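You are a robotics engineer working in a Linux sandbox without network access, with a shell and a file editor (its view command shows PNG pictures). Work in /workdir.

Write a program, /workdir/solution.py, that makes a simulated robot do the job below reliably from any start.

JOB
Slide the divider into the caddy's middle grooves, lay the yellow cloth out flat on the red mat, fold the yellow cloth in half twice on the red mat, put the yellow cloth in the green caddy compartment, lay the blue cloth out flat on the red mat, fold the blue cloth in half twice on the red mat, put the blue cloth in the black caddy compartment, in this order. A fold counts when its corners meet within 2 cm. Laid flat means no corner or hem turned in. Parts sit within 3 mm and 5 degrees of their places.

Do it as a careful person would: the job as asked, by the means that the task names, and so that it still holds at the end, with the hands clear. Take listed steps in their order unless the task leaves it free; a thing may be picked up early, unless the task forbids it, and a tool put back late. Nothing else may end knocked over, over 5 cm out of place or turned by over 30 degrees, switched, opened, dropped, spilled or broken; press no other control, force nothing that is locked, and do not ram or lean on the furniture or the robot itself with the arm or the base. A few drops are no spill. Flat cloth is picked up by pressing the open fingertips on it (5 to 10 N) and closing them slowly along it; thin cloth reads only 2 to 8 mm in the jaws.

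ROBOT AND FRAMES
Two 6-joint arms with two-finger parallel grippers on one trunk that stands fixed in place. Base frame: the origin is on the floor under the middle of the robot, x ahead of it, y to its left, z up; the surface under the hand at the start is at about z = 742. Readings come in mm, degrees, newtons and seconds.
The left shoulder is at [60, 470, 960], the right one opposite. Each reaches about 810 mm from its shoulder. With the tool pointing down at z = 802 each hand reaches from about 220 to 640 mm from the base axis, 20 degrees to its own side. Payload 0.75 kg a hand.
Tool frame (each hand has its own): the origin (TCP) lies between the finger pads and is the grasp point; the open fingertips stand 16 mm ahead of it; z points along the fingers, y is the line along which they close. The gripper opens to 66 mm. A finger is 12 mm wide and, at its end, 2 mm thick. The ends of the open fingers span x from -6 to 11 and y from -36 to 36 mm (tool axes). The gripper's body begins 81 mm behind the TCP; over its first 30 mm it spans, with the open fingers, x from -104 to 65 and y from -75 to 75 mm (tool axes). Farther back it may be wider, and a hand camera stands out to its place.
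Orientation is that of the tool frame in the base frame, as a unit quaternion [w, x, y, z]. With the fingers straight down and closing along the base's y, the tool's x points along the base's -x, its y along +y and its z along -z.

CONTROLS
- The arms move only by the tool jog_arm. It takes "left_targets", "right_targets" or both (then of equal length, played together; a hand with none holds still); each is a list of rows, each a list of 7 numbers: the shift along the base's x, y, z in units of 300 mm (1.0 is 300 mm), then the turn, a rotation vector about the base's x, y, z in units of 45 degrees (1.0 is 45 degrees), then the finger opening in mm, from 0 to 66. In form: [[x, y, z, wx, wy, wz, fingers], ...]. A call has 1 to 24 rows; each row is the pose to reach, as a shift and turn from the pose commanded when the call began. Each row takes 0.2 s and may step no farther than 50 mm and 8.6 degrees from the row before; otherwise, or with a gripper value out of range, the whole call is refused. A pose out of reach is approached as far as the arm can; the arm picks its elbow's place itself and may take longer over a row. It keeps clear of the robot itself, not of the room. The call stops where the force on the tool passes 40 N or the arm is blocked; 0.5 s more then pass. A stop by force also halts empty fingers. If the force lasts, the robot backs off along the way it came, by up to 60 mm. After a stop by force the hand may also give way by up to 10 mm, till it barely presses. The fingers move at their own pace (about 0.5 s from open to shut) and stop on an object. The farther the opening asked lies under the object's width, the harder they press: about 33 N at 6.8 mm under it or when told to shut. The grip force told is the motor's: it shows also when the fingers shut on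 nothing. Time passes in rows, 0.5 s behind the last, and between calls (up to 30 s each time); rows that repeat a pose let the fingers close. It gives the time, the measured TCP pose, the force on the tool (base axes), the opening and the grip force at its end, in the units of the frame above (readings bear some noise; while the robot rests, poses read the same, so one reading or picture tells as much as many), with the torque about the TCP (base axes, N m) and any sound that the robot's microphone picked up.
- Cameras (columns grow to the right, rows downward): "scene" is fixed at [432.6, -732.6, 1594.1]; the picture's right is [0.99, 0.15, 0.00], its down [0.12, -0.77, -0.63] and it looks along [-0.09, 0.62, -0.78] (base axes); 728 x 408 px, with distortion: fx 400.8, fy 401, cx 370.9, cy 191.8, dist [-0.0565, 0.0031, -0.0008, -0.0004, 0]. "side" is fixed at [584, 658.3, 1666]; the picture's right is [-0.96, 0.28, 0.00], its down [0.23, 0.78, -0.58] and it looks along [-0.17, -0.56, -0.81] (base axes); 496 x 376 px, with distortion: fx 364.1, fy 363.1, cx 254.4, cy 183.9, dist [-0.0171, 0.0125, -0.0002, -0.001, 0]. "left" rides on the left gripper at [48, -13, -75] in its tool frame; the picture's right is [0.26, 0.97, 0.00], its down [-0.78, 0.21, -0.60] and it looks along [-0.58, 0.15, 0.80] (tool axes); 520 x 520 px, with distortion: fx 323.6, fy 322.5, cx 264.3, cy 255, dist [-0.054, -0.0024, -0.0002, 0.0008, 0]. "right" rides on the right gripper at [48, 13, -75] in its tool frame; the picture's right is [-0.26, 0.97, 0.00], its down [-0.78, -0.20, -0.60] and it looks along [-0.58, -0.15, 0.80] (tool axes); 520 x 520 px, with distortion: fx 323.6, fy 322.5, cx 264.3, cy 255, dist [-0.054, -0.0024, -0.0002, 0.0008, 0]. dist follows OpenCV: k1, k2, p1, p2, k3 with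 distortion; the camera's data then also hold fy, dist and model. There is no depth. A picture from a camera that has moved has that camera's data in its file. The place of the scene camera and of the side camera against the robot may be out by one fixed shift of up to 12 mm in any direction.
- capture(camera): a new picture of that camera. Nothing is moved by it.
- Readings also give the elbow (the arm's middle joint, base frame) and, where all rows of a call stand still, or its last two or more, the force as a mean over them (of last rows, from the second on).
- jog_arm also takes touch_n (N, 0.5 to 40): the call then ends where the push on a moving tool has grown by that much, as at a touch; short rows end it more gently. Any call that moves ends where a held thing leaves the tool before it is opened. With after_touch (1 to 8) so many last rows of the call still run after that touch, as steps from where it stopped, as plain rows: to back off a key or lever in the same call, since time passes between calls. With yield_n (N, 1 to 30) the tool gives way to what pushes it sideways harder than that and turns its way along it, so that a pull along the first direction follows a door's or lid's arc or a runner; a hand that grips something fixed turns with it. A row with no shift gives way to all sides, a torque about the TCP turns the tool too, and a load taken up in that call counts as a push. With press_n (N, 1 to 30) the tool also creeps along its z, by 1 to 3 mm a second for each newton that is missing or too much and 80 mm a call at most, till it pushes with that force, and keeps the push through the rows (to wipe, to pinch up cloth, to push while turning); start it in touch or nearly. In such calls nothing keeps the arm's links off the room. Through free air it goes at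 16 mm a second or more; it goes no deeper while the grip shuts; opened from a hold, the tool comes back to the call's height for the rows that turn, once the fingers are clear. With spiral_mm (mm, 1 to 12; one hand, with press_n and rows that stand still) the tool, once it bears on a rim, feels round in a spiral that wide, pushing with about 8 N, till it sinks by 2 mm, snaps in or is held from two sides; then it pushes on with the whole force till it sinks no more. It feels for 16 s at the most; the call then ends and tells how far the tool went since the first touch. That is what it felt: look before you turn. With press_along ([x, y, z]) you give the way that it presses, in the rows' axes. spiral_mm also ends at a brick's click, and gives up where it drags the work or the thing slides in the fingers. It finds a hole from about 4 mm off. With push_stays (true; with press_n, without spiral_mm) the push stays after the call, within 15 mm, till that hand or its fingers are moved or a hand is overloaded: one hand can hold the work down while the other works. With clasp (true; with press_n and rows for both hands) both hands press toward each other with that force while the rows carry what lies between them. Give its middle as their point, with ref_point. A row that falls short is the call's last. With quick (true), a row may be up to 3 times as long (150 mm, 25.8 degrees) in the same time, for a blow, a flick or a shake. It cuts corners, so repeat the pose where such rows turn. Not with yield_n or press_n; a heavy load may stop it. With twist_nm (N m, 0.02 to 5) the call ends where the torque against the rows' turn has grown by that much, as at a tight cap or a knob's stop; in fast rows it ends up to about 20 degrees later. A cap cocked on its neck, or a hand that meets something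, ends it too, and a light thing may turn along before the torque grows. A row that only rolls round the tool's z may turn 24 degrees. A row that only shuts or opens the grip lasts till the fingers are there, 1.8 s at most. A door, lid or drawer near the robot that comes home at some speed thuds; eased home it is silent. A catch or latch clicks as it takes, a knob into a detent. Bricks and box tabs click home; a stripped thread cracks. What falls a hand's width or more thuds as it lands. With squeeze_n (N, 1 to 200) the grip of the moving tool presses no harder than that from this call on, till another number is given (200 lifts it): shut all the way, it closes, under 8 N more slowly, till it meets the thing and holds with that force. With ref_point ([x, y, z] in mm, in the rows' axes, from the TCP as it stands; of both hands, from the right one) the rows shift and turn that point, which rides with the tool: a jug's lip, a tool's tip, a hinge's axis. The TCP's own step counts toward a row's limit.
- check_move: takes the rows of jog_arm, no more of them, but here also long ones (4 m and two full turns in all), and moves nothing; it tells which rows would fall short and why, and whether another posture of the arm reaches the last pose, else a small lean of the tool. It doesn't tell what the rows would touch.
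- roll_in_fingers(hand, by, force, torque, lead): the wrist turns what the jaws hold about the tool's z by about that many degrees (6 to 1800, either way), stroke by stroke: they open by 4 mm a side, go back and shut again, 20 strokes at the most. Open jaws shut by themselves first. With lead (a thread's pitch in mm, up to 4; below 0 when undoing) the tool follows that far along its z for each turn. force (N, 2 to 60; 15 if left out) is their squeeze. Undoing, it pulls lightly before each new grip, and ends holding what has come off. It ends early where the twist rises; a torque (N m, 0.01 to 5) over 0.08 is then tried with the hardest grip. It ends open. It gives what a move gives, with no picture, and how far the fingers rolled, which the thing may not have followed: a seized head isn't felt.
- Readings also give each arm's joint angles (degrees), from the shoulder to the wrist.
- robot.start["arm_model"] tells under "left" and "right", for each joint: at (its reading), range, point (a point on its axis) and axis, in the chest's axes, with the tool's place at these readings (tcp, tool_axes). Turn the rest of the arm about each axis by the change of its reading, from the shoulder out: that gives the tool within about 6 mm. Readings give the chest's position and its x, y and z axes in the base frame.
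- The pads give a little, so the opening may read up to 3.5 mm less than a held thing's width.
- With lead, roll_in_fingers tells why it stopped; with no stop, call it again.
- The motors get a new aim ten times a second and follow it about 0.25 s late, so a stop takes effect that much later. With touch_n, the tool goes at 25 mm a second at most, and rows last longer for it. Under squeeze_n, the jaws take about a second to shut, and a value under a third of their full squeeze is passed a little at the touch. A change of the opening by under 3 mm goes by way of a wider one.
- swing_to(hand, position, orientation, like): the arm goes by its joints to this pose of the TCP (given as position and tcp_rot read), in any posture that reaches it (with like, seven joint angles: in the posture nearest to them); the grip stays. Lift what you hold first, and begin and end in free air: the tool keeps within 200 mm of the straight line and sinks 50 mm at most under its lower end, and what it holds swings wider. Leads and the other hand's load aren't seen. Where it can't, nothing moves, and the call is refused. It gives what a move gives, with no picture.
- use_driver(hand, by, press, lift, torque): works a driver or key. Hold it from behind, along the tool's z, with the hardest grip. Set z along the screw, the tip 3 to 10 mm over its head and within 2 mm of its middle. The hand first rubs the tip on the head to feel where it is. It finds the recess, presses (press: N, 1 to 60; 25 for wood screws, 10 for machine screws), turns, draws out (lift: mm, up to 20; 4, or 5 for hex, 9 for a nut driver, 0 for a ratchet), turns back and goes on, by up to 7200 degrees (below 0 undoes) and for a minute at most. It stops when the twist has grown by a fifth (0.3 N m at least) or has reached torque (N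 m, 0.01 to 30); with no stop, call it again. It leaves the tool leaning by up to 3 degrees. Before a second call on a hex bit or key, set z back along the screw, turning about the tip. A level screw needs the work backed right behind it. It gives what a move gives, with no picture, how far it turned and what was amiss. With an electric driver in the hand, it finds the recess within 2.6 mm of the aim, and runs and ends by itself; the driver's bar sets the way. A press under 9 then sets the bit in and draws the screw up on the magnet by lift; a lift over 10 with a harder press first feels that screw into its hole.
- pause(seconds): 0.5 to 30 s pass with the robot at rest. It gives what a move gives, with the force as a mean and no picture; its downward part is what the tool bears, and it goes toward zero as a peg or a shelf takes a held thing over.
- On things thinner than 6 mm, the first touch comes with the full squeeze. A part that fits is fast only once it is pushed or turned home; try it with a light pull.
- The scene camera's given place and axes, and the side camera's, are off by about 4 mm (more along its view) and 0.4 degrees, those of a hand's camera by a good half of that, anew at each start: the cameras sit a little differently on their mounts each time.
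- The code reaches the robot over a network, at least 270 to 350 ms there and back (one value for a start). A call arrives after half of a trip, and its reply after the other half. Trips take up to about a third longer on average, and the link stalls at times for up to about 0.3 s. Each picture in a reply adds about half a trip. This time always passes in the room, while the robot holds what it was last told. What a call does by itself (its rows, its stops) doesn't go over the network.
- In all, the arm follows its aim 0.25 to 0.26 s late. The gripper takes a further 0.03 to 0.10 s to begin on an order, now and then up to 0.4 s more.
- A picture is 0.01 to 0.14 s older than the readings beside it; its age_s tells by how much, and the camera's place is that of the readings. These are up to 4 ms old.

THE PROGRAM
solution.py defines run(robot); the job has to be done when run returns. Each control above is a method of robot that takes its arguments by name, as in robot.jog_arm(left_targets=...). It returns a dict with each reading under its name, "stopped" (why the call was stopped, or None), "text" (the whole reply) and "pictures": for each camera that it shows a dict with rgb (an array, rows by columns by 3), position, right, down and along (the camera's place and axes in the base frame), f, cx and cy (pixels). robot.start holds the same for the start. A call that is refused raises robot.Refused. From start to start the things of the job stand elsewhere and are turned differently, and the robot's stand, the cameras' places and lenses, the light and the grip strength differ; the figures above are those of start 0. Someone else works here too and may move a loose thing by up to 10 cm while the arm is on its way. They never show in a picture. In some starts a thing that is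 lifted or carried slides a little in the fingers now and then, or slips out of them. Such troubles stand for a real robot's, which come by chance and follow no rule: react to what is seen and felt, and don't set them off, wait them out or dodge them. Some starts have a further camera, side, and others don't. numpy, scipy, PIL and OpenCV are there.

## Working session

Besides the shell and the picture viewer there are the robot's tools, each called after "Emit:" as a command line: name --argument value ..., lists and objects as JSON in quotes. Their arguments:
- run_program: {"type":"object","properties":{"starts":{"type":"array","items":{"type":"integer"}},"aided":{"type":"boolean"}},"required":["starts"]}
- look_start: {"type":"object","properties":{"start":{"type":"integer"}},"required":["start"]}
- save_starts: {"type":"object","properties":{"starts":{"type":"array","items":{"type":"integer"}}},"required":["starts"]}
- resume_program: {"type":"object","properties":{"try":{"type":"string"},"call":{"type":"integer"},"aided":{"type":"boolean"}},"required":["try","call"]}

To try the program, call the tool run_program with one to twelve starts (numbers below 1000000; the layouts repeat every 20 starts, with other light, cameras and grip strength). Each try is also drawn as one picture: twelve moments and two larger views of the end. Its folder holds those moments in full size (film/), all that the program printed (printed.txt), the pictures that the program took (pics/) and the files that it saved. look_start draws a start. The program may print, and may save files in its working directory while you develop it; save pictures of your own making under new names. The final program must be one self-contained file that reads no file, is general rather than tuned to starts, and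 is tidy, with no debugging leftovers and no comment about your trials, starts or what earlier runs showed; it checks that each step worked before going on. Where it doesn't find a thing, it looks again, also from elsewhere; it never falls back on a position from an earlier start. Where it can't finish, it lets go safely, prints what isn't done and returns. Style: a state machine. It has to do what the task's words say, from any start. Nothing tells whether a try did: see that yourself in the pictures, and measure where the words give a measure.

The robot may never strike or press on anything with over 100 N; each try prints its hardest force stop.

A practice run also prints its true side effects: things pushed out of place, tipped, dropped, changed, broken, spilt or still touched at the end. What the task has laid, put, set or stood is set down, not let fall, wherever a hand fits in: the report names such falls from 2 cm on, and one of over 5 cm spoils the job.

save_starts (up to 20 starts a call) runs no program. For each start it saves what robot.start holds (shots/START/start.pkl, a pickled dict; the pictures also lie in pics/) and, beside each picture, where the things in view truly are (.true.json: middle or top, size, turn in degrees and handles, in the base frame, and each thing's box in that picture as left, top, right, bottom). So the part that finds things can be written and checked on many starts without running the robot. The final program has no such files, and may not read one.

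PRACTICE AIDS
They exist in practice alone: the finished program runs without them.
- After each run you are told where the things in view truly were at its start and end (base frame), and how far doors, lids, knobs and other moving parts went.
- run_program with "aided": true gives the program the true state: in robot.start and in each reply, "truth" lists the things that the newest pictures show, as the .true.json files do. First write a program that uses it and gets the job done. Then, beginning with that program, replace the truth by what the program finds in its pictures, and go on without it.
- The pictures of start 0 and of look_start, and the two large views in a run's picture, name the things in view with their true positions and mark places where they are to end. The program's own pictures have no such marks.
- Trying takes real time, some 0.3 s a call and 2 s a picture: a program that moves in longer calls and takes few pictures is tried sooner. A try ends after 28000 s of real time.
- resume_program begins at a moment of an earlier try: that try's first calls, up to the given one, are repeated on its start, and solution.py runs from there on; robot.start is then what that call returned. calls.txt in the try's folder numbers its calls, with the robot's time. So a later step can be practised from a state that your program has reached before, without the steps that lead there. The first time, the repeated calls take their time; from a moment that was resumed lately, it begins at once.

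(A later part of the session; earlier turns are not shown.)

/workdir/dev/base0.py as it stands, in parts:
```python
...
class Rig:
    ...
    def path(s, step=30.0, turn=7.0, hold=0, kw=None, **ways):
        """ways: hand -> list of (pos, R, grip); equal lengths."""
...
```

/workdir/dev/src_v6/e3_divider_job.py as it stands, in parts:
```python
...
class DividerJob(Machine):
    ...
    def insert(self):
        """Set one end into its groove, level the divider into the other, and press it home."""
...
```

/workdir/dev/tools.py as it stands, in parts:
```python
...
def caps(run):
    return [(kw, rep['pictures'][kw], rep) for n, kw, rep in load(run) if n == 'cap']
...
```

```bash
cd /workdir && cat src/e3_divider_job.py && cat runs/026_start182/trace.txt | cut -c1-220 | head -80
```

```text
# ---------------------------------------------------------------- the work on the divider

def see_caddy(rig, mat, near=None, attempt=0):
    """Look over the caddy's side of the table. Gives the caddy, or None, and the pictures."""
    middle = (near.origin if near else mat.world([0, -400])) + 50 * min(attempt, 1) * toward(120 * attempt)
    views = []
    for offset, z, yaw, lean in (((-65, 95), 1080, 0, -18), ((0, -15), 1060, 90, -15)):
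        rig.untangle("right")
        rig.move({"right": Pose(at(middle + offset, z), yaw, lean * toward(yaw))})
        views.append(rig.look("right", mat))
    return Caddy.find(views, near), views


class DividerJob(Machine):
    FIRST = "find"
    LIMITS = dict(find=8, grasp=6, carry=8, insert=6, reseat=5, check=6)
    SEAT = Divider.TOP - Divider.HEIGHT
    DEPTH = 17.0

    def __init__(self, rig, mat):
        self.rig, self.mat, self.arm = rig, mat, rig.arms["right"]
        self.caddy = self.divider = self.green_side = None
        self.off_middle, self.depth, self.pitch = 0.0, self.DEPTH, 0.0

    def survey(self, rough):
        """Place the divider from two views across it. Gives the views."""
        yaw = 45 + wrap(rough.yaw + 45, 180)
        views = []
        for tilt in (14, 38):
            self.rig.move({"right": self.arm.aiming(at(rough.origin, rough.TOP), yaw, tilt, 260)})
            views.append(self.rig.look("right", self.mat))
        level = Divider.search(views[:1]).fitted(views[:1], share=0.3)
        self.divider = level and level.fitted(views, level=False, share=0.75)
        return views

    def is_in_place(self):
        divider, caddy = self.divider, self.caddy
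        return (length(divider.origin - caddy.origin) < 5 and abs(divider.rise) < 5
                and abs(wrap(divider.yaw - caddy.yaw - 90, 180)) < 2.5 and abs(divider.slope) < 2.5)

    def holding(self, gap, height, tilt):
        """The pose that has the divider's lower end so far from its groove's back and above the seat."""
        yaw = 90 + wrap(self.caddy.yaw, 180)
        along = toward(yaw)
        corner = at(self.caddy.origin - along * (Caddy.HALF[1] - Caddy.WALL - gap), self.SEAT + height)
        lever = at(along * (Divider.HALF[0] + self.off_middle), Divider.HEIGHT - self.depth)
        return Pose(corner + turn(tilt * at(-left_of(along), 0)) @ lever, yaw, (self.pitch + tilt) * along, 0)

    def shut(self):
        """Gives whether the fingers, told to shut, hold the divider."""
        self.rig.jog({"right": [self.rig.read("right").but(grip=0)] * 3}, squeeze_n=40)
        return self.rig.holds("right") and 2 < self.rig.opening("right") < 9

    def still_held(self):
        return self.rig.holds("right") and self.rig.opening("right") > 2 or self.shut()

    def look_at_grip(self):
        """Note how far the divider has slid in the fingers. Gives the view."""
        view = self.rig.look("right")
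        depth = Divider.in_fingers(view, self.rig.pose("right"))
        if depth is not None and depth < self.depth - 4:
            self.depth = depth
        return view

    def lift(self, height):
        """Go straight up, making up for the arm's lag as it turns from sinking to rising."""
        now = self.rig.pose("right")
        lag = 7 * toward(self.arm.radial(now.position))
        return self.rig.move({"right": [now.but(by=at(lag, 12)), now.but(by=at(lag, height + 8))]}, step=16)

    def open_and_rise(self):
        now = self.rig.pose("right")
        self.rig.move({"right": [now.but(grip=36)] * 2})
        self.lift(70)

    def settle(self, pose, step):
        """Go to a pose, and again until the arm's lag across the divider is made up. Gives whether it went well."""
        for _ in range(4):
            if self.rig.move({"right": pose}, step=step) or not self.still_held():
                return False
            if abs((self.rig.pose("right").tip - pose.tip) @ pose.matrix[:, 1]) < 1.4:
                break
        return True

    def press_down(self):
        self.rig.jog({"right": [self.rig.read("right")] * 10}, press_n=7, press_along=[0, 0, -1])

    # -- states

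    def find(self):
        self.rig.move({"right": self.rig.pose("right").but(grip=OPEN)})
        caddy, views = see_caddy(self.rig, self.mat, self.caddy, self.visits["find"] - 1)
        rough = Divider.search(views + [self.rig.look("scene")])
        if caddy is None or rough.origin[0] < 230:
            return "find"
        self.caddy, self.green_side = caddy, max((1, -1), key=lambda side: caddy.greenness(views, side))
        self.survey(rough)
        if self.divider is None or self.divider.rise < -15:
            return "find"
        return "done" if self.is_in_place() else "grasp"

    def grasp(self):
        rig, divider = self.rig, self.divider
        yaw = 45 + wrap(divider.yaw - 45, 180)
        slope = divider.slope * (toward(yaw) @ divider.axes[0]) * (abs(divider.slope) > 2)
        top = divider.TOP + divider.rise * (abs(divider.rise) > 2.5)
        pose = Pose(at(divider.origin, top), yaw, slope * toward(yaw), 36)
        pose = pose.but(by=self.DEPTH * pose.matrix[:, 2])
        if rig.move({"right": pose.but(by=95 * UP, grip=OPEN)}):
            return "find"
        again = divider.fitted([rig.look("right")])
        if again is None or length(again.origin - divider.origin) > 7:
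            return "find"
        if any(rig.move({"right": pose.but(by=height * UP)}, step=25) for height in (42, 14, 5, 0)) or not self.shut():
            self.open_and_rise()
            return "find"
        now = rig.pose("right")
        self.off_middle = (now.position - pose.position)[:2] @ toward(yaw)
        self.depth = self.DEPTH + pose.position[2] - now.position[2]
        self.pitch = (now.lean - pose.lean) @ toward(yaw)
        return "carry"

    def carry(self):
        """Take the divider over the caddy, and look there where the caddy now stands."""
        rig = self.rig
        self.lift(62)
        if not self.still_held():
            return "find"
        rig.move({"right": self.holding(-80, 72, 0)}, step=30)
        if not self.still_held():
            return "find"
        view, now = self.look_at_grip(), rig.pose("right")
        view.blank_out(now.position + np.array([(x, y, z) for x in (-100, 50) for y in (-5, 5)
                                                for z in (-self.DEPTH, 55 - self.depth)]) @ now.matrix.T)
        again = self.caddy.fitted([view])
        if again is None or length(again.origin - self.caddy.origin) > 5:
            self.caddy = see_caddy(rig, self.mat, self.caddy)[0] or self.caddy
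        rig.move({"right": [self.holding(12, 84, 3), self.holding(9, 66, 7)]}, step=30)
        return "insert" if self.still_held() else "find"

    def insert(self):
        """Set one end into its groove, level the divider into the other, and press it home."""
        rig = self.rig
        self.look_at_grip()
        for gap, height in ((6, 56), (4.5, 48)):
            rig.move({"right": self.holding(gap, height, 7)}, step=12)
        if (self.settle(self.holding(4.5, 42, 7), 12) and not rig.move({"right": self.holding(4, 27, 7)}, step=6)
                and not rig.move({"right": self.holding(1, 27, 4.5)}, step=4) and self.settle(self.holding(0.5, 26, 4.5), 4)
                and not rig.move({"right": [self.holding(0.5, 23, 2), self.holding(1, 8, 0)]}, step=4)):
            self.press_down()
        if not self.still_held():
            return "find"
        self.look_at_grip()
        if rig.pose("right").position[2] + self.depth > Divider.TOP + 8:
            return "reseat"
        self.open_and_rise()
        return "check"

    def reseat(self):
        """Stand the divider on the mat, which levels it, and take a full grip of it again."""
        rig = self.rig
        self.lift(50)
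        now = rig.pose("right")
        pose = Pose(at(self.mat.world([-70, -90]), MAT_Z + Divider.HEIGHT - self.DEPTH), now.yaw, grip=0)
        rig.move({"right": [pose.but(by=(now.position - pose.position) * UP), pose.but(by=45 * UP)]}, step=30)
        rig.move({"right": pose.but(by=(self.DEPTH - self.depth) * UP)}, step=10)
        if not self.still_held():
            return "find"
        self.press_down()
        before = rig.pose("right")
        pose = pose.but(position=at(before.position, pose.position[2]), grip=12)
        rig.move({"right": [before.but(grip=12), pose]}, step=6)
        rig.move({"right": pose})
        if not self.shut():
            return "find"
        now = rig.pose("right")
        self.off_middle += (now.position - before.position)[:2] @ toward(now.yaw)
        self.depth, self.pitch = MAT_Z + Divider.HEIGHT - now.position[2], now.lean @ toward(now.yaw)
        return "carry"

    def check(self):
        views = self.survey(Divider([*self.caddy.origin, self.caddy.yaw + 90, 0, 0]))
        self.caddy = self.caddy.fitted(views) or self.caddy
        return "done" if self.divider and self.is_in_place() else "find"
#3 d:find_mat1 _logged_cal.calibrate t=4.9 n5   | l tip[260.4 180.7 901. ] aim[258.6 179.3 900. ] yaw-34 lean[-0. -0.] F[ 3. -4.  0.] o66.0 g0 | r tip[ 258.8 -161.9  899.9] aim[ 257.8 -160.7  900. ] yaw34 lean[-1. -0.] F
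#6 d:find_mat1 _logged_cal.calibrate t=8.3 n7   | l tip[365.4 207.3 882.2] aim[368.8 209.  879.9] yaw-71 lean[ 18. -16.] F[ 1. -3.  1.] o66.0 g0 | r tip[ 363.4 -189.   880.3] aim[ 367.8 -191.1  879.9] yaw71 lean[16. 16.]
#9 d:find_mat1 _logged_cal.calibrate t=13.1 n11   | l tip[575.5 218.5 894.2] aim[578.7 218.5 899.8] yaw-135 lean[ 2. -2.] F[-12.   4.  -1.] o66.0 g0 | r tip[ 575.7 -200.1  897.4] aim[ 577.7 -201.5  899.9] yaw135 lean[3. 
#12 d:find_mat1 _logged_cal.calibrate t=16.2 n5   | l tip[465.2 229.6 955.4] aim[458.8 228.8 959.8] yaw-105 lean[-0.  1.] F[ 8. -5.  1.] o66.0 g0 | r tip[ 465.1 -214.3  955.9] aim[ 457.7 -211.2  959.9] yaw105 lean[-0. -1
#15 d:find_mat1 _logged_cal.calibrate t=19.8 n7   | l tip[ 300.   207.4 1070.2] aim[ 298.7  209.1 1063.9] yaw-62 lean[1. 1.] F[ 5. -4.  2.] o66.0 g0 | r tip[ 298.4 -188.8 1070.2] aim[ 297.7 -190.8 1063.9] yaw62 lean[ 1. 
calibrated [408.2   8.9] [-0.3  0.1  0.1  1.5 -0.5  0.9  7.2  6.4  1.   0.8  1.6 -2.8 -0.3 -0.2 -0. ] [-0.2  0.   0.1 -0.6 -1.1  0.   2.4 10.7  0.8  1.3  0.3 -3.4  0.2 -0.  -0. ] {'scene': None, 'side': array([-0.5,  7.6
== d:find_mat1 -> set_divider t=20 real=50  
#20 d:find1  t=23.0 n1   | r tip[ 298.  -188.9 1070.1] aim[ 298.4 -188.6 1070. ] yaw62 lean[ 1. -1.] F[4. 1. 1.] o65.9 g0
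#21 d:find1 see_caddy t=25.9 n10   | r tip[ 330.9 -296.5 1067.7] aim[ 335.3 -296.1 1065.3] yaw1 lean[-18.  -1.] F[-5. -3. -5.] o65.9 g0
#23 d:find1 see_caddy t=30.2 n14   | r tip[ 410.1 -408.5 1042.8] aim[ 407.2 -412.2 1045. ] yaw90 lean[ -2. -14.] F[6. 2. 2.] o65.9 g0
#26 d:find1 survey t=35.1 n5   | r tip[ 335.8 -258.8  960.5] aim[ 335.6 -253.3  957. ] yaw96 lean[0. 0.] F[4. 2. 1.] o65.9 g0
#28 d:find1 survey t=37.4 n4   | r tip[ 340.6 -315.6  935.9] aim[ 342.3 -317.6  936.7] yaw95 lean[-3. 25.] F[4. 2. 0.] o65.9 g0
== d:find1 -> grasp t=37 real=81  
#30 d:grasp1  t=43.0 n15   | r tip[ 330.7 -239.4  857.5] aim[ 334.1 -233.9  857. ] yaw5 lean[ 0. -1.] F[-4. -3. -0.] o65.9 g0
#32 d:grasp1 <genexpr> t=45.1 n3   | r tip[ 337.3 -229.7  807.6] aim[ 334.1 -233.9  804. ] yaw5 lean[ 1. -0.] F[ 0. -0.  2.] o36.4 g0
#33 d:grasp1 <genexpr> t=46.3 n2   | r tip[ 332.5 -232.7  776.3] aim[ 334.1 -233.9  776. ] yaw5 lean[0. 0.] F[-0.  1.  3.] o36.4 g0
#34 d:grasp1 <genexpr> t=47.3 n1   | r tip[ 332.  -235.1  766. ] aim[ 334.1 -233.9  767. ] yaw5 lean[-0. -0.] F[-1.  1.  2.] o36.4 g0
#35 d:grasp1 <genexpr> t=48.4 n1   | r tip[ 331.8 -236.6  760.2] aim[ 334.1 -233.9  762. ] yaw5 lean[-1. -0.] F[-5. -3.  2.] o36.4 g0
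#36 d:grasp1 shut t=50.0 n3   | r tip[ 333.4 -235.6  760.2] aim[ 331.8 -236.6  760.2] yaw5 lean[-0. -0.] F[-3. -2.  2.] o4.6 g26
== d:grasp1 -> carry t=50 real=97  
#37 d:carry1 lift t=51.8 n5   | r tip[ 335.9 -233.7  820.4] aim[ 338.7 -231.1  830.2] yaw5 lean[-1. -1.] F[ 0.  0. -4.] o4.6 g26
#38 d:carry1  t=55.2 n13   | r tip[ 412.8 -474.4  840.5] aim[ 412.  -481.3  832.2] yaw90 lean[-2.  2.] F[-6.  1.  0.] o4.6 g26
#40 d:carry1  t=57.5 n4   | r tip[ 416.6 -396.9  844.2] aim[ 412.  -395.5  842.9] yaw90 lean[0. 6.] F[2. 1. 1.] o4.6 g26
== d:carry1 -> insert t=58 real=108  
#42 d:insert1  t=59.6 n2   | r tip[ 412.3 -398.   834.7] aim[ 412.  -398.5  832.9] yaw90 lean[0. 7.] F[1. 0. 2.] o4.6 g26
#43 d:insert1  t=60.6 n1   | r tip[ 411.9 -400.3  824.7] aim[ 412.  -400.   824.9] yaw90 lean[-0.  7.] F[-1. -0.  1.] o4.6 g26
#44 d:insert1 settle t=61.7 n1   | r tip[ 413.  -399.9  819.8] aim[ 412.  -400.   818.9] yaw90 lean[-0.  7.] F[1. 0. 2.] o4.6 g26
#45 d:insert1  t=63.2 n3   | r tip[ 411.2 -399.7  803.3] aim[ 412.  -400.5  803.9] yaw90 lean[-0.  7.] F[1. 0. 2.] o4.6 g26
#46 d:insert1  t=64.4 n2   | r tip[ 411.4 -402.4  799.6] aim[ 412.  -402.2  799.8] yaw90 lean[0. 5.] F[-0.  2.  2.] o4.6 g27
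#47 d:insert1 settle t=65.5 n1   | r tip[ 410.3 -402.8  797. ] aim[ 412.  -402.7  798.8] yaw90 lean[-0.  4.] F[-4.  0.  1.] o4.6 g26
#48 d:insert1 settle t=66.5 n1   | r tip[ 410.6 -403.   796.9] aim[ 412.  -402.7  798.8] yaw90 lean[-0.  4.] F[-0.  0.  1.] o4.6 g26
#49 d:insert1 settle t=67.7 n1   | r tip[ 410.4 -402.5  797.1] aim[ 412.  -402.7  798.8] yaw90 lean[-0.  4.] F[-3.  1. -2.] o4.6 g26
#50 d:insert1 settle t=68.8 n1   | r tip[ 410.8 -402.3  797.2] aim[ 412.  -402.7  798.8] yaw90 lean[-0.  4.] F[-2.  0. -2.] o4.6 g26
#51 d:insert1  t=71.0 n7   | r tip[ 415.3 -402.8  780. ] aim[ 412.1 -400.3  773.2] yaw90 lean[1. 0.] F[-3. -2.  6.] o4.6 g26
#52 d:insert1 press_down t=73.8 n10   | r tip[ 415.8 -402.4  773.3] aim[ 415.3 -402.8  780. ] yaw90 lean[1. 0.] F[-1. -0.  5.] o4.7 g26
== d:insert1 -> reseat t=74 real=134  
#54 d:reseat1 lift t=76.0 n4   | r tip[ 418.1 -402.   820.1] aim[ 422.6 -401.2  831.3] yaw90 lean[-1. -0.] F[-0. -0. -5.] o4.6 g26
#55 d:reseat1  t=79.3 n12   | r tip[342.8 -86.2 809.4] aim[338.  -82.9 804. ] yaw90 lean[ 2. -1.] F[-3. -5. -0.] o4.6 g26
#56 d:reseat1  t=81.1 n5   | r tip[341.1 -79.8 766.5] aim[338.  -82.9 762.2] yaw89 lean[1. 0.] F[ 0. -0.  3.] o4.7 g26
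#57 d:reseat1 press_down t=84.0 n10   | r tip[341.4 -78.5 763.7] aim[341.1 -79.8 766.5] yaw89 lean[1. 1.] F[ 1.  0. 10.] o4.6 g26
#58 d:reseat1  t=87.1 n2   | r tip[336.9 -81.9 753.9] aim[341.2 -78.7 759. ] yaw90 lean[-0. -0.] F[-4. -5.  2.] o11.9 g0
#59 d:reseat1  t=88.1 n1   | r tip[339.1 -79.4 756.2] aim[341.2 -78.7 759. ] yaw90 lean[-0. -0.] F[-3. -4.  1.] o11.9 g0
#60 d:reseat1 shut t=89.8 n3   | r tip[339.  -78.4 756.7] aim[339.1 -79.4 756.2] yaw90 lean[-1. -0.] F[-2. -3.  2.] o4.8 g26
== d:reseat1 -> carry t=90 real=156  
#61 d:carry2 lift t=91.6 n5   | r tip[341.9 -75.3 814.2] aim[343.1 -72.7 826.6] yaw90 lean[-1. -1.] F[-0.  1. -4.] o4.8 g26
#62 d:carry2  t=95.3 n14   | r tip[ 411.9 -471.7  844.9] aim[ 412.  -480.9  831.6] yaw89 lean[0. 2.] F[-3.  1. -1.] o4.8 g26
#64 d:carry2  t=97.6 n4   | r tip[ 418.1 -395.5  844.1] aim[ 412.  -394.4  837.3] yaw90 lean[1. 7.] F[1. 0. 2.] o4.8 g26
== d:carry2 -> insert t=98 real=169  
#66 d:insert2  t=99.3 n2   | r tip[ 411.3 -396.5  826.9] aim[ 412.  -397.4  827.3] yaw90 lean[-1.  7.] F[1. 0. 3.] o4.8 g26
#67 d:insert2  t=100.3 n1   | r tip[ 411.7 -399.7  819.4] aim[ 412.  -398.9  819.3] yaw90 lean[-0.  7.] F[1. 0. 1.] o4.8 g27
#68 d:insert2 settle t=101.3 n1   | r tip[ 412.5 -399.7  813.1] aim[ 412.  -398.9  813.3] yaw90 lean[-0.  7.] F[1. 1. 2.] o4.8 g26
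#69 d:insert2  t=102.8 n3   | r tip[ 413.8 -399.6  798.8] aim[ 412.  -399.4  798.3] yaw90 lean[0. 7.] F[2. 1. 2.] o4.8 g26
#70 d:insert2  t=104.1 n2   | r tip[ 413.  -403.3  793.6] aim[ 412.  -401.4  794.2] yaw90 lean[0. 4.] F[ 2. -0.  2.] o4.9 g26
#71 d:insert2 settle t=105.1 n1   | r tip[ 411.  -403.2  793.2] aim[ 412.  -401.9  793.2] yaw90 lean[-0.  4.] F[-0. -2.  1.] o4.9 g26
#72 d:insert2  t=107.5 n7   | r tip[ 412.1 -401.   774.2] aim[ 412.1 -399.9  767.6] yaw89 lean[ 0. -0.] F[-7. -3. 20.] o5.2 g26
#73 d:insert2 press_down t=110.4 n10   | r tip[ 411.8 -401.   774.2] aim[ 412.1 -401.   774.2] yaw89 lean[-0. -0.] F[-0. -2.  7.] o4.9 g26
== d:insert2 -> reseat t=110 real=191  
#75 d:reseat2 lift t=112.5 n4   | r tip[ 410.9 -400.1  820.7] aim[ 418.6 -399.7  832.1] yaw90 lean[-2. -1.] F[-0. -1. -4.] o4.9 g26
#76 d:reseat2  t=115.9 n12   | r tip[342.9 -85.4 808.1] aim[338.  -82.9 804. ] yaw90 lean[ 1. -0.] F[-4. -6.  1.] o4.9 g26
#77 d:reseat2  t=117.9 n6   | r tip[343.3 -79.  763.9] aim[338.  -82.9 756.6] yaw89 lean[1. 0.] F[0. 1. 4.] o5.0 g26
#78 d:reseat2 press_down t=120.7 n10   | r tip[343.1 -78.2 754. ] aim[343.3 -79.  763.9] yaw89 lean[1. 1.] F[-2. -3. 11.] o4.9 g26
#79 d:reseat2  t=122.8 n2   | r tip[338.4 -81.6 751.7] aim[342.8 -78.4 759. ] yaw90 lean[-0. -0.] F[-2. -4.  1.] o11.8 g0
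#80 d:reseat2  t=123.9 n1   | r tip[340.6 -78.1 757. ] aim[342.8 -78.4 759. ] yaw90 lean[-0. -0.] F[-4. -6.  2.] o11.8 g0
#81 d:reseat2 shut t=125.5 n3   | r tip[341.6 -77.2 757.3] aim[340.6 -78.1 757. ] yaw90 lean[-0. -0.] F[-2. -2.  3.] o5.0 g26
== d:reseat2 -> carry t=126 real=213  
#82 d:carry3 lift t=127.5 n5   | r tip[343.8 -74.7 813. ] aim[345.7 -71.5 827.2] yaw89 lean[-1. -2.] F[ 0.  1. -4.] o5.0 g26
#83 d:carry3  t=131.2 n14   | r tip[ 410.6 -472.   845.7] aim[ 412.  -479.7  832.2] yaw90 lean[0. 2.] F[-3.  1. -2.] o5.0 g26
#85 d:carry3  t=133.6 n4   | r tip[ 417.9 -393.6  844.4] aim[ 412.  -393.3  838.1] yaw90 lean[1. 6.] F[ 1. -0.  2.] o5.0 g26
== d:carry3 -> insert t=134 real=226  
#87 d:insert3  t=135.4 n2   | r tip[ 412.3 -395.2  827.7] aim[ 412.  -396.3  828.1] yaw90 lean[-0.  7.] F[1. 1. 2.] o5.0 g26
#88 d:insert3  t=136.4 n1   | r tip[ 411.8 -397.7  820. ] aim[ 412.  -397.8  820.1] yaw90 lean[-0.  7.] F[1. 1. 2.] o5.0 g26
#89 d:insert3 settle t=137.4 n1   | r tip[ 411.3 -399.3  813.4] aim[ 412.  -397.8  814.1] yaw90 lean[-0.  7.] F[ 0. -1.  2.] o5.0 g26
#90 d:insert3  t=138.9 n3   | r tip[ 412.6 -400.   800. ] aim[ 412.  -398.3  799.1] yaw90 lean[0. 7.] F[0. 0. 2.] o5.0 g26
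#91 d:insert3  t=140.2 n2   | r tip[ 412.3 -400.4  794.8] aim[ 412.  -400.2  794.9] yaw90 lean[0. 4.] F[1. 0. 2.] o5.0 g26
#92 d:insert3 settle t=141.2 n1   | r tip[ 411.7 -401.7  793.4] aim[ 412.  -400.7  793.9] yaw90 lean[0. 4.] F[-0.  0.  2.] o5.0 g26
#93 d:insert3  t=143.4 n7   | r tip[ 412.7 -401.8  775.2] aim[ 412.1 -398.7  768.2] yaw90 lean[ 0. -0.] F[-8. -4. 21.] o5.0 g26
#94 d:insert3 press_down t=146.3 n10   | r tip[ 412.  -400.5  773.3] aim[ 412.7 -401.8  775.2] yaw90 lean[-0. -0.] F[ 0. -2.  5.] o5.1 g26
== d:insert3 -> reseat t=146 real=248  
#96 d:reseat3 lift t=148.4 n4   | r tip[ 412.4 -398.6  820.7] aim[ 418.8 -399.2  831.2] yaw90 lean[-2. -1.] F[ 0. -1. -4.] o5.1 g26
#97 d:reseat3  t=151.8 n12   | r tip[343.7 -85.2 809.5] aim[338.  -82.9 804. ] yaw90 lean[ 1. -1.] F[-4. -5.  1.] o5.1 g26
```

```bash
cd /workdir/dev && rm -f ../pics/o.png && python3 show.py 026 "[182]" "insert[1-3]" 3 520 right; grep -n "insert" ../runs/026_start182/trace.txt | cut -c1-200 | sed -n 30,75p; cat ../src/d2_wood_sight.py
```

```text
75:#92 d:insert3 settle t=141.2 n1   | r tip[ 411.7 -401.7  793.4] aim[ 412.  -400.7  793.9] yaw90 lean[0. 4.] F[-0.  0.  2.] o5.0 g26
76:#93 d:insert3  t=143.4 n7   | r tip[ 412.7 -401.8  775.2] aim[ 412.1 -398.7  768.2] yaw90 lean[ 0. -0.] F[-8. -4. 21.] o5.0 g26
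77:#94 d:insert3 press_down t=146.3 n10   | r tip[ 412.  -400.5  773.3] aim[ 412.7 -401.8  775.2] yaw90 lean[-0. -0.] F[ 0. -2.  5.] o5.1 g26
78:== d:insert3 -> reseat t=146 real=248  
90:== d:carry4 -> insert t=170 real=281  
91:#108 d:insert4  t=171.6 n2   | r tip[ 411.7 -394.4  828.8] aim[ 412.  -396.1  828.3] yaw90 lean[0. 7.] F[ 1. -0.  3.] o5.3 g26
92:#109 d:insert4  t=172.7 n1   | r tip[ 411.7 -397.7  820.3] aim[ 412.  -397.6  820.3] yaw90 lean[-0.  6.] F[1. 1. 2.] o5.3 g26
93:#110 d:insert4 settle t=173.7 n1   | r tip[ 412.4 -397.4  814.5] aim[ 412.  -397.6  814.3] yaw90 lean[0. 7.] F[2. 1. 3.] o5.3 g26
94:#111 d:insert4  t=175.2 n3   | r tip[ 411.9 -397.6  798.8] aim[ 412.  -398.1  799.3] yaw90 lean[0. 7.] F[2. 1. 2.] o5.3 g26
95:#112 d:insert4  t=176.4 n2   | r tip[ 409.7 -403.6  793.4] aim[ 412.  -400.   795.1] yaw90 lean[-0.  4.] F[-3. -1.  0.] o5.3 g26
96:#113 d:insert4 settle t=177.5 n1   | r tip[ 410.3 -401.9  792.9] aim[ 412.  -400.5  794.1] yaw90 lean[-0.  4.] F[-4. -1.  2.] o5.3 g26
97:#114 d:insert4 settle t=178.5 n1   | r tip[ 412.  -401.   792.8] aim[ 412.  -400.5  794.1] yaw90 lean[0. 4.] F[ 0. -1.  0.] o5.3 g26
98:#115 d:insert4  t=180.9 n7   | r tip[ 412.7 -400.   776.8] aim[ 412.1 -398.5  768.4] yaw90 lean[ 0. -0.] F[-9. -3. 20.] o5.4 g26
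99:#116 d:insert4 press_down t=183.7 n10   | r tip[ 412.9 -399.8  777. ] aim[ 412.7 -400.   776.8] yaw90 lean[ 0. -0.] F[-4. -2.  6.] o5.3 g26
100:== d:insert4 -> reseat t=184 real=305  
112:== d:carry5 -> insert t=208 real=339  
113:#130 d:insert5  t=209.3 n2   | r tip[ 412.8 -395.1  828.1] aim[ 412.  -395.1  826.8] yaw90 lean[0. 7.] F[-0.  1.  2.] o4.9 g26
114:#131 d:insert5  t=210.3 n1   | r tip[ 412.3 -396.5  819.4] aim[ 412.  -396.6  818.8] yaw90 lean[0. 7.] F[0. 1. 1.] o4.9 g26
115:#132 d:insert5 settle t=211.4 n1   | r tip[ 411.  -396.8  812.4] aim[ 412.  -396.6  812.8] yaw90 lean[-0.  7.] F[1. 1. 2.] o4.9 g26
116:#133 d:insert5  t=212.9 n3   | r tip[ 412.3 -397.6  797.8] aim[ 412.  -397.1  797.8] yaw90 lean[-0.  7.] F[1. 1. 2.] o4.9 g26
117:#134 d:insert5  t=214.1 n2   | r tip[ 412.8 -402.7  793.7] aim[ 412.  -399.1  793.6] yaw89 lean[0. 5.] F[ 0. -1.  2.] o4.9 g26
118:#135 d:insert5 settle t=215.2 n1   | r tip[ 409.8 -400.7  791.2] aim[ 412.  -399.6  792.6] yaw90 lean[-0.  4.] F[-2. -1.  2.] o4.9 g26
119:#136 d:insert5 settle t=216.3 n1   | r tip[ 410.3 -399.7  791.1] aim[ 412.  -399.6  792.6] yaw90 lean[-0.  4.] F[-2. -0.  1.] o4.9 g26
120:#137 d:insert5 settle t=217.3 n1   | r tip[ 410.6 -399.2  791.6] aim[ 412.  -399.6  792.6] yaw90 lean[-0.  4.] F[-3. -2.  2.] o4.9 g26
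121:#138 d:insert5 settle t=218.4 n1   | r tip[ 412.  -398.6  791.6] aim[ 412.  -399.6  792.6] yaw90 lean[0. 4.] F[-0.  0. -0.] o4.9 g25
122:#139 d:insert5  t=220.7 n7   | r tip[ 414.6 -400.1  775. ] aim[ 412.1 -397.7  766.8] yaw90 lean[1. 0.] F[-9. -2. 16.] o5.0 g26
123:#140 d:insert5 press_down t=223.6 n10   | r tip[ 414.7 -400.   775.1] aim[ 414.6 -400.1  775. ] yaw90 lean[1. 0.] F[-4. -2.  8.] o5.0 g26
124:== d:insert5 -> reseat t=224 real=368  
136:== d:carry6 -> insert t=247 real=400  
137:#154 d:insert6  t=248.8 n2   | r tip[ 412.  -395.7  825.3] aim[ 412.  -397.1  826.3] yaw90 lean[0. 7.] F[1. 1. 2.] o4.7 g26
138:#155 d:insert6  t=249.9 n1   | r tip[ 411.4 -398.5  818.6] aim[ 412.  -398.6  818.3] yaw90 lean[-0.  7.] F[1. 1. 1.] o4.7 g26
139:#156 d:insert6 settle t=250.9 n1   | r tip[ 412.2 -398.7  812.5] aim[ 412.  -398.6  812.3] yaw90 lean[-0.  6.] F[0. 0. 3.] o4.7 g26
140:#157 d:insert6  t=252.3 n3   | r tip[ 412.1 -399.7  796.9] aim[ 412.  -399.1  797.3] yaw90 lean[0. 6.] F[-0.  1.  2.] o4.7 g26
141:#158 d:insert6  t=253.7 n2   | r tip[ 412.2 -404.9  792.9] aim[ 412.  -401.   793.1] yaw90 lean[0. 4.] F[ 0. -1.  1.] o4.7 g26
142:#159 d:insert6 settle t=254.7 n1   | r tip[ 412.2 -401.4  792.6] aim[ 412.  -401.5  792.1] yaw90 lean[0. 4.] F[ 2. -1.  2.] o4.7 g26
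143:#160 d:insert6  t=256.9 n7   | r tip[ 411.6 -401.6  772.9] aim[ 412.1 -399.7  766.5] yaw90 lean[-0. -1.] F[-8. -4. 21.] o5.2 g26
144:#161 d:insert6 press_down t=259.8 n10   | r tip[ 412.  -401.1  772.2] aim[ 411.6 -401.6  772.9] yaw90 lean[-0. -1.] F[-1. -2.  6.] o5.1 g26
145:== d:insert6 -> reseat t=260 real=423  
146:== d:insert6 -> give_up t=260 real=423  
147:#163 d:insert6  t=262.8 n6   | r tip[ 405.9 -401.1  811.1] aim[ 411.9 -400.6  821. ] yaw90 lean[-2. -1.] F[-0. -1. -3.] o66.0 g0
148:#164 d:insert6  t=264.9 n6   | l tip[ 349.   400.6 1034.3] aim[ 348.6  401.4 1033.9] yaw-45 lean[-0. -0.] F[ 5. -2.  3.] o66.0 g0
149:#165 d:insert6  t=267.6 n9   | r tip[ 355.  -400.5 1033.6] aim[ 348.5 -401.5 1034. ] yaw45 lean[ 0. -1.] F[ 1. -1. -3.] o66.0 g0


# ---------------------------------------------------------------- the caddy and the divider as seen

class Block(Frame):
    """A wooden thing with an oblong top, placed by fitting its edges to pictures.

    Its x runs along its length. Rise and slope tell how far its top is off its usual height.
    """

    HALF = TOP = HUES = None
    LOW = np.array([130.0, -700.0])
    CELL, CELLS = 3.0, (210, 300)

    def __init__(self, numbers):
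        super().__init__(numbers[:2], numbers[2])
        self.numbers = np.array(numbers, float)
        self.rise, self.slope = numbers[3:]

    def points(self, local):
        return super().points(local) + UP * (self.rise + local[:, :1] * math.tan(math.radians(self.slope)))

    def edges(self, camera):
        """Pieces of the outline as a camera at that place sees it: two ends and the way outward."""
        for axis in (0, 1):
            for sign in (1, -1):
                if sign * camera[axis] < self.HALF[axis] + 4:
                    outward, along = sign * np.eye(2)[axis], np.eye(2)[1 - axis] * (self.HALF - 1.5)
                    yield at(outward * self.HALF - along, self.TOP), at(outward * self.HALF + along, self.TOP), outward

    @classmethod
    def search(cls, views):
        """The place where the shape of the top best matches the colour seen at its height."""
        cells = np.stack(np.meshgrid(*map(np.arange, cls.CELLS), indexing="ij"), axis=-1)
        points = np.concatenate([cls.LOW + cls.CELL * cells, np.full((*cls.CELLS, 1), cls.TOP)], axis=-1)
        seen = [view.colours_at(points) for view in views]
        share = sum(one.is_brown(*cls.HUES) for one in seen) / np.maximum(sum(one.bright > 0 for one in seen), 1)
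        reach = np.arange(-85, 86) * cls.CELL
        offsets = np.stack(np.meshgrid(reach, reach, indexing="ij"), axis=-1)
        matches = []
        for yaw in np.arange(-90, 90, 3.0):
            depth = (cls.HALF - np.abs(Frame((0, 0), yaw).local(offsets))).min(axis=-1)
            rim, around = (depth > -0.5) & (depth < 7), (depth < -2) & (depth > -12)
            match = cv2.filter2D(share ** 2, -1, rim / rim.sum() - 0.5 * around / around.sum())
            matches.append((match.max(), *(cls.LOW + cls.CELL * cells.reshape(-1, 2)[match.argmax()]), yaw))
        return cls([*max(matches)[1:], 0, 0])

    def marks(self, view, member, reach):
        """Points of the outline, where the picture shows them, and the way outward in the picture."""
        pieces = [(np.linspace(start, end, max(3, int(length(end - start) / 5))), unit(end - start), outward)
                  for start, end, outward in self.edges(self.local(view.position))]
        local = np.vstack([spots for spots, _, _ in pieces])
        pixels = view.project(self.points(local))
        along, aside = (view.project(self.points(np.vstack(moved))) - pixels for moved in zip(*(
            (spots + way, spots + at(outward, 0)) for spots, way, outward in pieces)))
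        outward = along[:, ::-1] * [1, -1] / (np.linalg.norm(along, axis=1, keepdims=True) + 1e-9)
        outward *= np.sign((outward * aside).sum(axis=1, keepdims=True))
        steps = np.arange(-reach - 4, reach + 5)
        line = pixels[:, None] + steps[None, :, None] * outward[:, None]
        fall = ndimage.correlate1d(view.sample(member, line), [1, 1, 1, 0, -1, -1, -1], axis=1) / 3
        fall *= ndimage.minimum_filter1d(view.sample(view.clear, line), 9, axis=1)
        best = np.argmax((fall - 0.3 * np.abs(steps) / reach)[:, 4:-4], axis=1) + 4
        rows = np.arange(len(line))
        found, shown = fall[rows, best] > 0.6, view.sample(view.clear, pixels) > 0
        edge = line[rows, best]
        edge += view.edge_offsets(edge, outward)[:, None] * outward
        return local[found], edge[found], outward[found], int(shown.sum())

    def fitted(self, views, level=True, share=0.5):
        """The thing as the pictures show it near here, or None."""
        members = [view.is_brown(*self.HUES).astype(np.float32) for view in views]
        block, prior = self, 1 / np.array([50, 50, 20, *((0.05, 0.01) if level else (20, 10))])
        for reach in (18, 10, 5, 3, 3):
            marks = [block.marks(view, member, reach) for view, member in zip(views, members)]

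            def misses(numbers):
                return np.concatenate([((view.project(type(self)(numbers).points(local)) - edge) * outward).sum(axis=1)
                                       for view, (local, edge, outward, _) in zip(views, marks)])

            if len(misses(block.numbers)) < 20:
                return None
            block = type(self)(optimize.least_squares(
                lambda x: np.r_[misses(x), (x - self.numbers) * prior], block.numbers,
                loss="cauchy", f_scale=reach / 4).x)
        good = np.abs(misses(block.numbers)) < 1.2
        return block if good.sum() > share * sum(mark[3] for mark in marks) else None

    @classmethod
    def find(cls, views, near=None):
        return near and near.fitted(views) or cls.search(views).fitted(views)


class Caddy(Block):
    HALF, TOP, HUES = np.array([212.0, 107.0]), 782.0, (0.43, 0.66)
    FLOOR, WALL, STRIP, COMPARTMENT = 747.0, 6.0, 12.0, 108.0

    def edges(self, camera):
        yield from super().edges(camera)
        inner = self.HALF[1] - self.WALL
        for side in (1, -1):
            yield at((side * self.STRIP, -80), self.FLOOR), at((side * self.STRIP, 80), self.FLOOR), (side, 0)
            if side * camera[1] > inner:
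                for end in (1, -1):
                    yield at((end * 30, side * inner), self.TOP), at((end * 190, side * inner), self.TOP), (0, -side)

    def greenness(self, views, side):
        spots = np.stack(np.meshgrid(side * np.arange(20, 200, 3), np.arange(-92, 92, 3), self.FLOOR), axis=-1)
        points = self.points(spots.reshape(-1, 3)).reshape(*spots.shape[:2], 3)
        return sum(view.colours_at(points).is_green().sum() for view in views)


class Divider(Block):
    HALF, TOP, HUES = np.array([99.5, 3.0]), 795.0, (0.2, 0.44)
    HEIGHT, TOP_WIDTH = 50.0, 4.85

    @classmethod
    def in_fingers(cls, view, pose):
        """How high a held divider's top stands above the TCP, by its width in the hand's picture, or None."""
        spots = np.stack(np.broadcast_arrays(np.arange(18.0, 46, 0.5)[:, None], np.arange(-14, 13, 0.2), -10), axis=-1)
        line = view.project(pose.position + spots.reshape(-1, 3) @ pose.matrix.T).reshape(*spots.shape[:2], 2)
        brown = view.sample(view.is_brown(*cls.HUES).astype(np.float32), line)
        step = np.repeat([-1, 0, 1], [6, 1, 6]) / 6
        first = ndimage.correlate1d(brown, step, axis=1).argmax(axis=1)
        beyond = np.arange(line.shape[1]) - first[:, None]
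        darkening = -ndimage.correlate1d(view.sample(view.bright, line), step, axis=1)
        second = np.argmax(darkening * (beyond > 14) * (beyond < 46), axis=1)
        across = unit(line[0, -1] - line[0, 0]) * np.ones((len(line), 1))
        sides = []
        for place in (first, second):
            edge = line[np.arange(len(line)), place]
            ray = view.local_rays(edge + view.edge_offsets(edge, across)[:, None] * across) @ view.axes @ pose.matrix
            sides.append(ray[:, 1] / ray[:, 2])
        heights = (pose.position - view.position) @ pose.matrix[:, 2] - cls.TOP_WIDTH / np.maximum(sides[1] - sides[0], 0.01)
        height = float(np.median(heights))
        return height if np.mean(np.abs(heights - height) < 4) > 0.55 and -16 < height < 26 else None
```

View /workdir/pics/o.png

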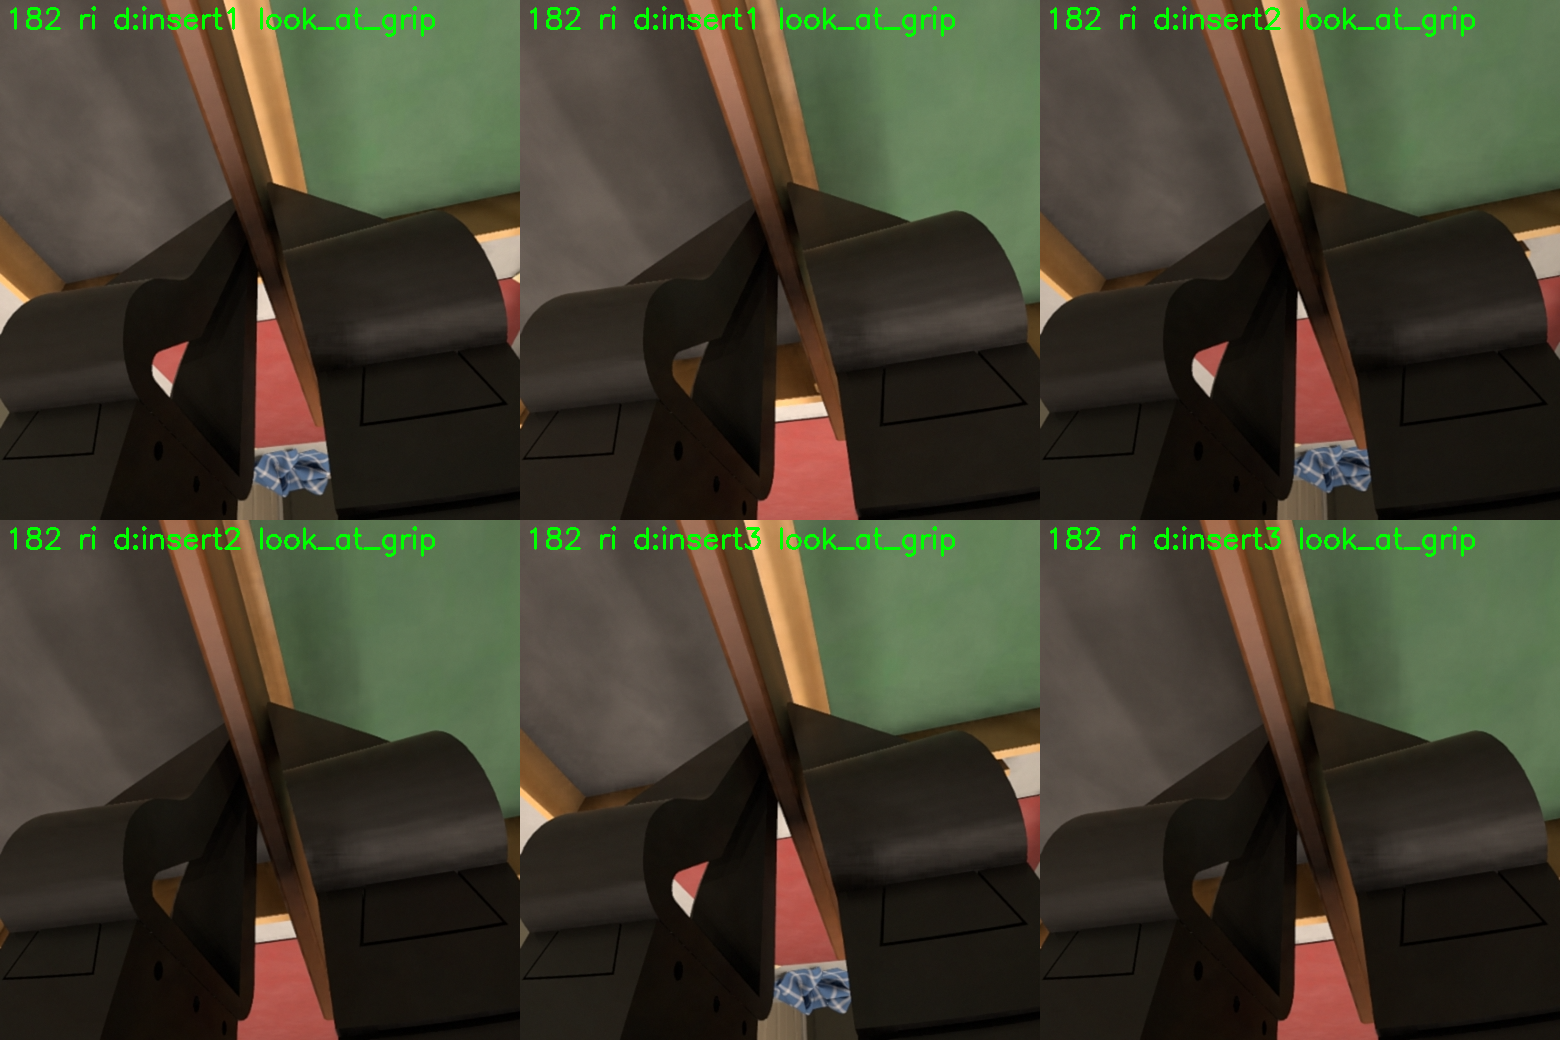

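```bash
cd /workdir/dev && cat charts.py | head -50; grep -c . ../runs/026_start185/trace.txt; grep "press_corner1" ../runs/026_start185/trace.txt | cut -c1-200; python3 - <<'E'
import sys; sys.path.insert(0,'/workdir/dev')
from lib import *
for c,p,r in caps('/workdir/runs/026_start185'): print(c,r['tag'],end=' | ')
E
```

```text
import sys; sys.path.insert(0,'/workdir/dev')
from lib import *
import re
def pinches(run, state):
    """fingertip pairs where the hands came down in that state"""
    out=[]; lines=[l for l in open(run+'/trace.txt') if (' '+state+' ') in l and 'pinch' in l]
    for l in lines[1:2]:
        for m in re.finditer(r'\| (\w) tip\[([^\]]*)\] aim\S*.*? yaw(-?\d+).*? o([\d.]+)', l):
            tip=np.array(m.group(2).split(),float)[:2]; d=toward(float(m.group(3))+90)*float(m.group(4))/2
            out+= [tip+d, tip-d]
    ops=re.findall(r' o([\d.]+) g(\d+)', lines[-1]) if lines else []
    return out, ' '.join('%s/%s'%o for o in ops)
def chart_img(run, state, crop=(60,560,0,500), scale=0.62, sub='see', marks_from=None):
    vs=[view_of(p) for k,p,r in caps(run) if r['tag'].startswith(state+' ') and re.search(sub, r['tag'])]
    if not vs: return None
    ch=Chart(mat_of(run),'yellow' if state[0]=='y' else 'blue',vs); marks,ops=pinches(run,marks_from or state)
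    im=draw_chart(ch,vs,1.0,marks)
    im=im[crop[0]:crop[1], im.shape[1]-crop[3]:im.shape[1]-crop[2]].copy()
    cv2.putText(im,'%s %s %d %s'%(run.split('start')[-1],state[2:].replace('take_','')[:4]+state[-1],ch.area//1000,ops),(5,26),0,0.9,(255,255,255),2)
    return cv2.resize(im,None,fx=scale,fy=scale,interpolation=cv2.INTER_AREA)
def states(run): return [l.split()[1] for l in open(run+'/trace.txt') if l.startswith('==')]
if __name__=='__main__':
    ims=[]
    for k in eval(sys.argv[2]):
        run='/workdir/runs/%s_start%d'%(sys.argv[1],k)
        for st in states(run):
            if any(re.search(t,st) for t in sys.argv[3].split(',')):
                im=chart_img(run,st,scale=float(sys.argv[5]) if len(sys.argv)>5 else 0.62)
                if im is not None: ims.append(im)
    grid(ims,int(sys.argv[4]),'/workdir/pics/o.png')
232
#142 y:press_corner1 press_flat t=267.3 n6   | r tip[ 301.5 -135.   817.8] aim[ 295.1 -134.2  812.9] yaw131 lean[1. 1.] F[-0.  0.  2.] o4.2 g0
#143 y:press_corner1 press_flat.touch_down t=268.7 n2   | r tip[ 294.5 -135.   766.8] aim[ 295.1 -134.2  764.9] yaw131 lean[0. 0.] F[0. 1. 2.] o4.2 g0
#144 y:press_corner1 press_flat.touch_down t=270.4 n2   | r tip[ 291.9 -136.5  742.9] aim[ 295.6 -133.5  743.9] yaw131 lean[-0. -1.] F[-2. -2.  5.] o1.6 g0
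#145 y:press_corner1 press_flat t=273.3 n10   | r tip[ 292.1 -136.3  742.8] aim[ 291.9 -136.5  742.9] yaw131 lean[-0. -1.] F[-3. -5. 10.] o1.7 g0
#146 y:press_corner1 press_flat.touch_down t=274.4 n1   | r tip[ 286.8 -141.3  754.7] aim[ 286.4 -141.8  764.9] yaw131 lean[-0. -1.] F[ 5.  6. -3.] o2.1 g0
#147 y:press_corner1 press_flat.touch_down t=275.6 n1   | r tip[ 286.6 -139.4  752.3] aim[ 286.2 -142.1  743.9] yaw131 lean[0. 1.] F[1. 3. 0.] o2.1 g0
#148 y:press_corner1 press_flat.touch_down t=276.7 n1   | r tip[ 286.3 -140.3  747.1] aim[ 286.3 -141.9  743.9] yaw131 lean[0. 1.] F[-1.  2.  2.] o2.1 g0
#149 y:press_corner1 press_flat t=279.6 n10   | r tip[ 286.2 -141.1  741.5] aim[ 286.3 -140.3  747.1] yaw131 lean[0. 1.] F[-1. -0.  9.] o2.2 g1
#150 y:press_corner1 press_flat t=280.9 n2   | r tip[ 280.8 -150.5  797.7] aim[ 286.1 -141.3  811.4] yaw131 lean[-1. -1.] F[-0.  1. -5.] o2.3 g0
== y:press_corner1 -> inspect t=281 real=816  (1, [1.0, 13.0, 1.0, 2.0])
scene d:find_mat1  | side d:find_mat1  | left d:find_mat1 _logged_cal.calibrate | right d:find_mat1 _logged_cal.calibrate | left d:find_mat1 _logged_cal.calibrate | right d:find_mat1 _logged_cal.calibrate | left d:find_mat1 _logged_cal.calibrate | right d:find_mat1 _logged_cal.calibrate | left d:find_mat1 _logged_cal.calibrate | right d:find_mat1 _logged_cal.calibrate | left d:find_mat1 _logged_cal.calibrate | right d:find_mat1 _logged_cal.calibrate | scene d:find_mat1 _logged_cal.calibrate | side d:find_mat1 _logged_cal.calibrate | right d:find1 see_caddy | right d:find1 see_caddy | scene d:find1  | right d:find1 survey | right d:find1 survey | right d:grasp1  | right d:carry1 look_at_grip | right d:insert1 look_at_grip | right d:insert1 look_at_grip | right d:check1 survey | right d:check1 survey | left y:inspect1 see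 | right y:inspect1 see | scene y:inspect1  | side y:inspect1  | left y:inspect1 see | scene y:inspect1 see | side y:inspect1 see | left y:take_any1 take | right y:take_tail1 see | scene y:take_tail1 see | side y:take_tail1 see | right y:take_tail1 take | left y:take_neighbour1 see | scene y:take_neighbour1 see | side y:take_neighbour1 see | left y:take_neighbour1 take | left y:inspect2 see | right y:inspect2 see | scene y:inspect2  | side y:inspect2  | left y:smooth1 take | right y:smooth1 take | left y:inspect3 see | right y:inspect3 see | left y:inspect4 see | right y:inspect4 see | scene y:inspect4  | side y:inspect4  | left y:inspect5 see | right y:inspect5 see | left y:inspect6 see | right y:inspect6 see | left y:inspect7 see | right y:inspect7 see | left y:inspect8 see | right y:inspect8 see | left y:inspect9 see | right y:inspect9 see | left y:fold_once1 fold_once.look_closer | right y:fold_once1 fold_once.look_closer | left y:fold_once1 fold_once.pinch_surely.pinch shut | right y:fold_once1 fold_once.pinch_surely.pinch shut | left y:check_once1 check_once.see | right y:check_once1 check_once.see | right y:check_once1 closeups closeup once 579 -51 745 | right y:check_once1 closeups closeup once 284 -53 745 | right y:take_hem1 look_closer | right y:take_hem1 pinch_surely.pinch shut | right y:take_hem1 pinch_surely.pinch shut | right y:take_hem1  | left y:check_once2 check_once.see | right y:check_once2 check_once.see | 
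```

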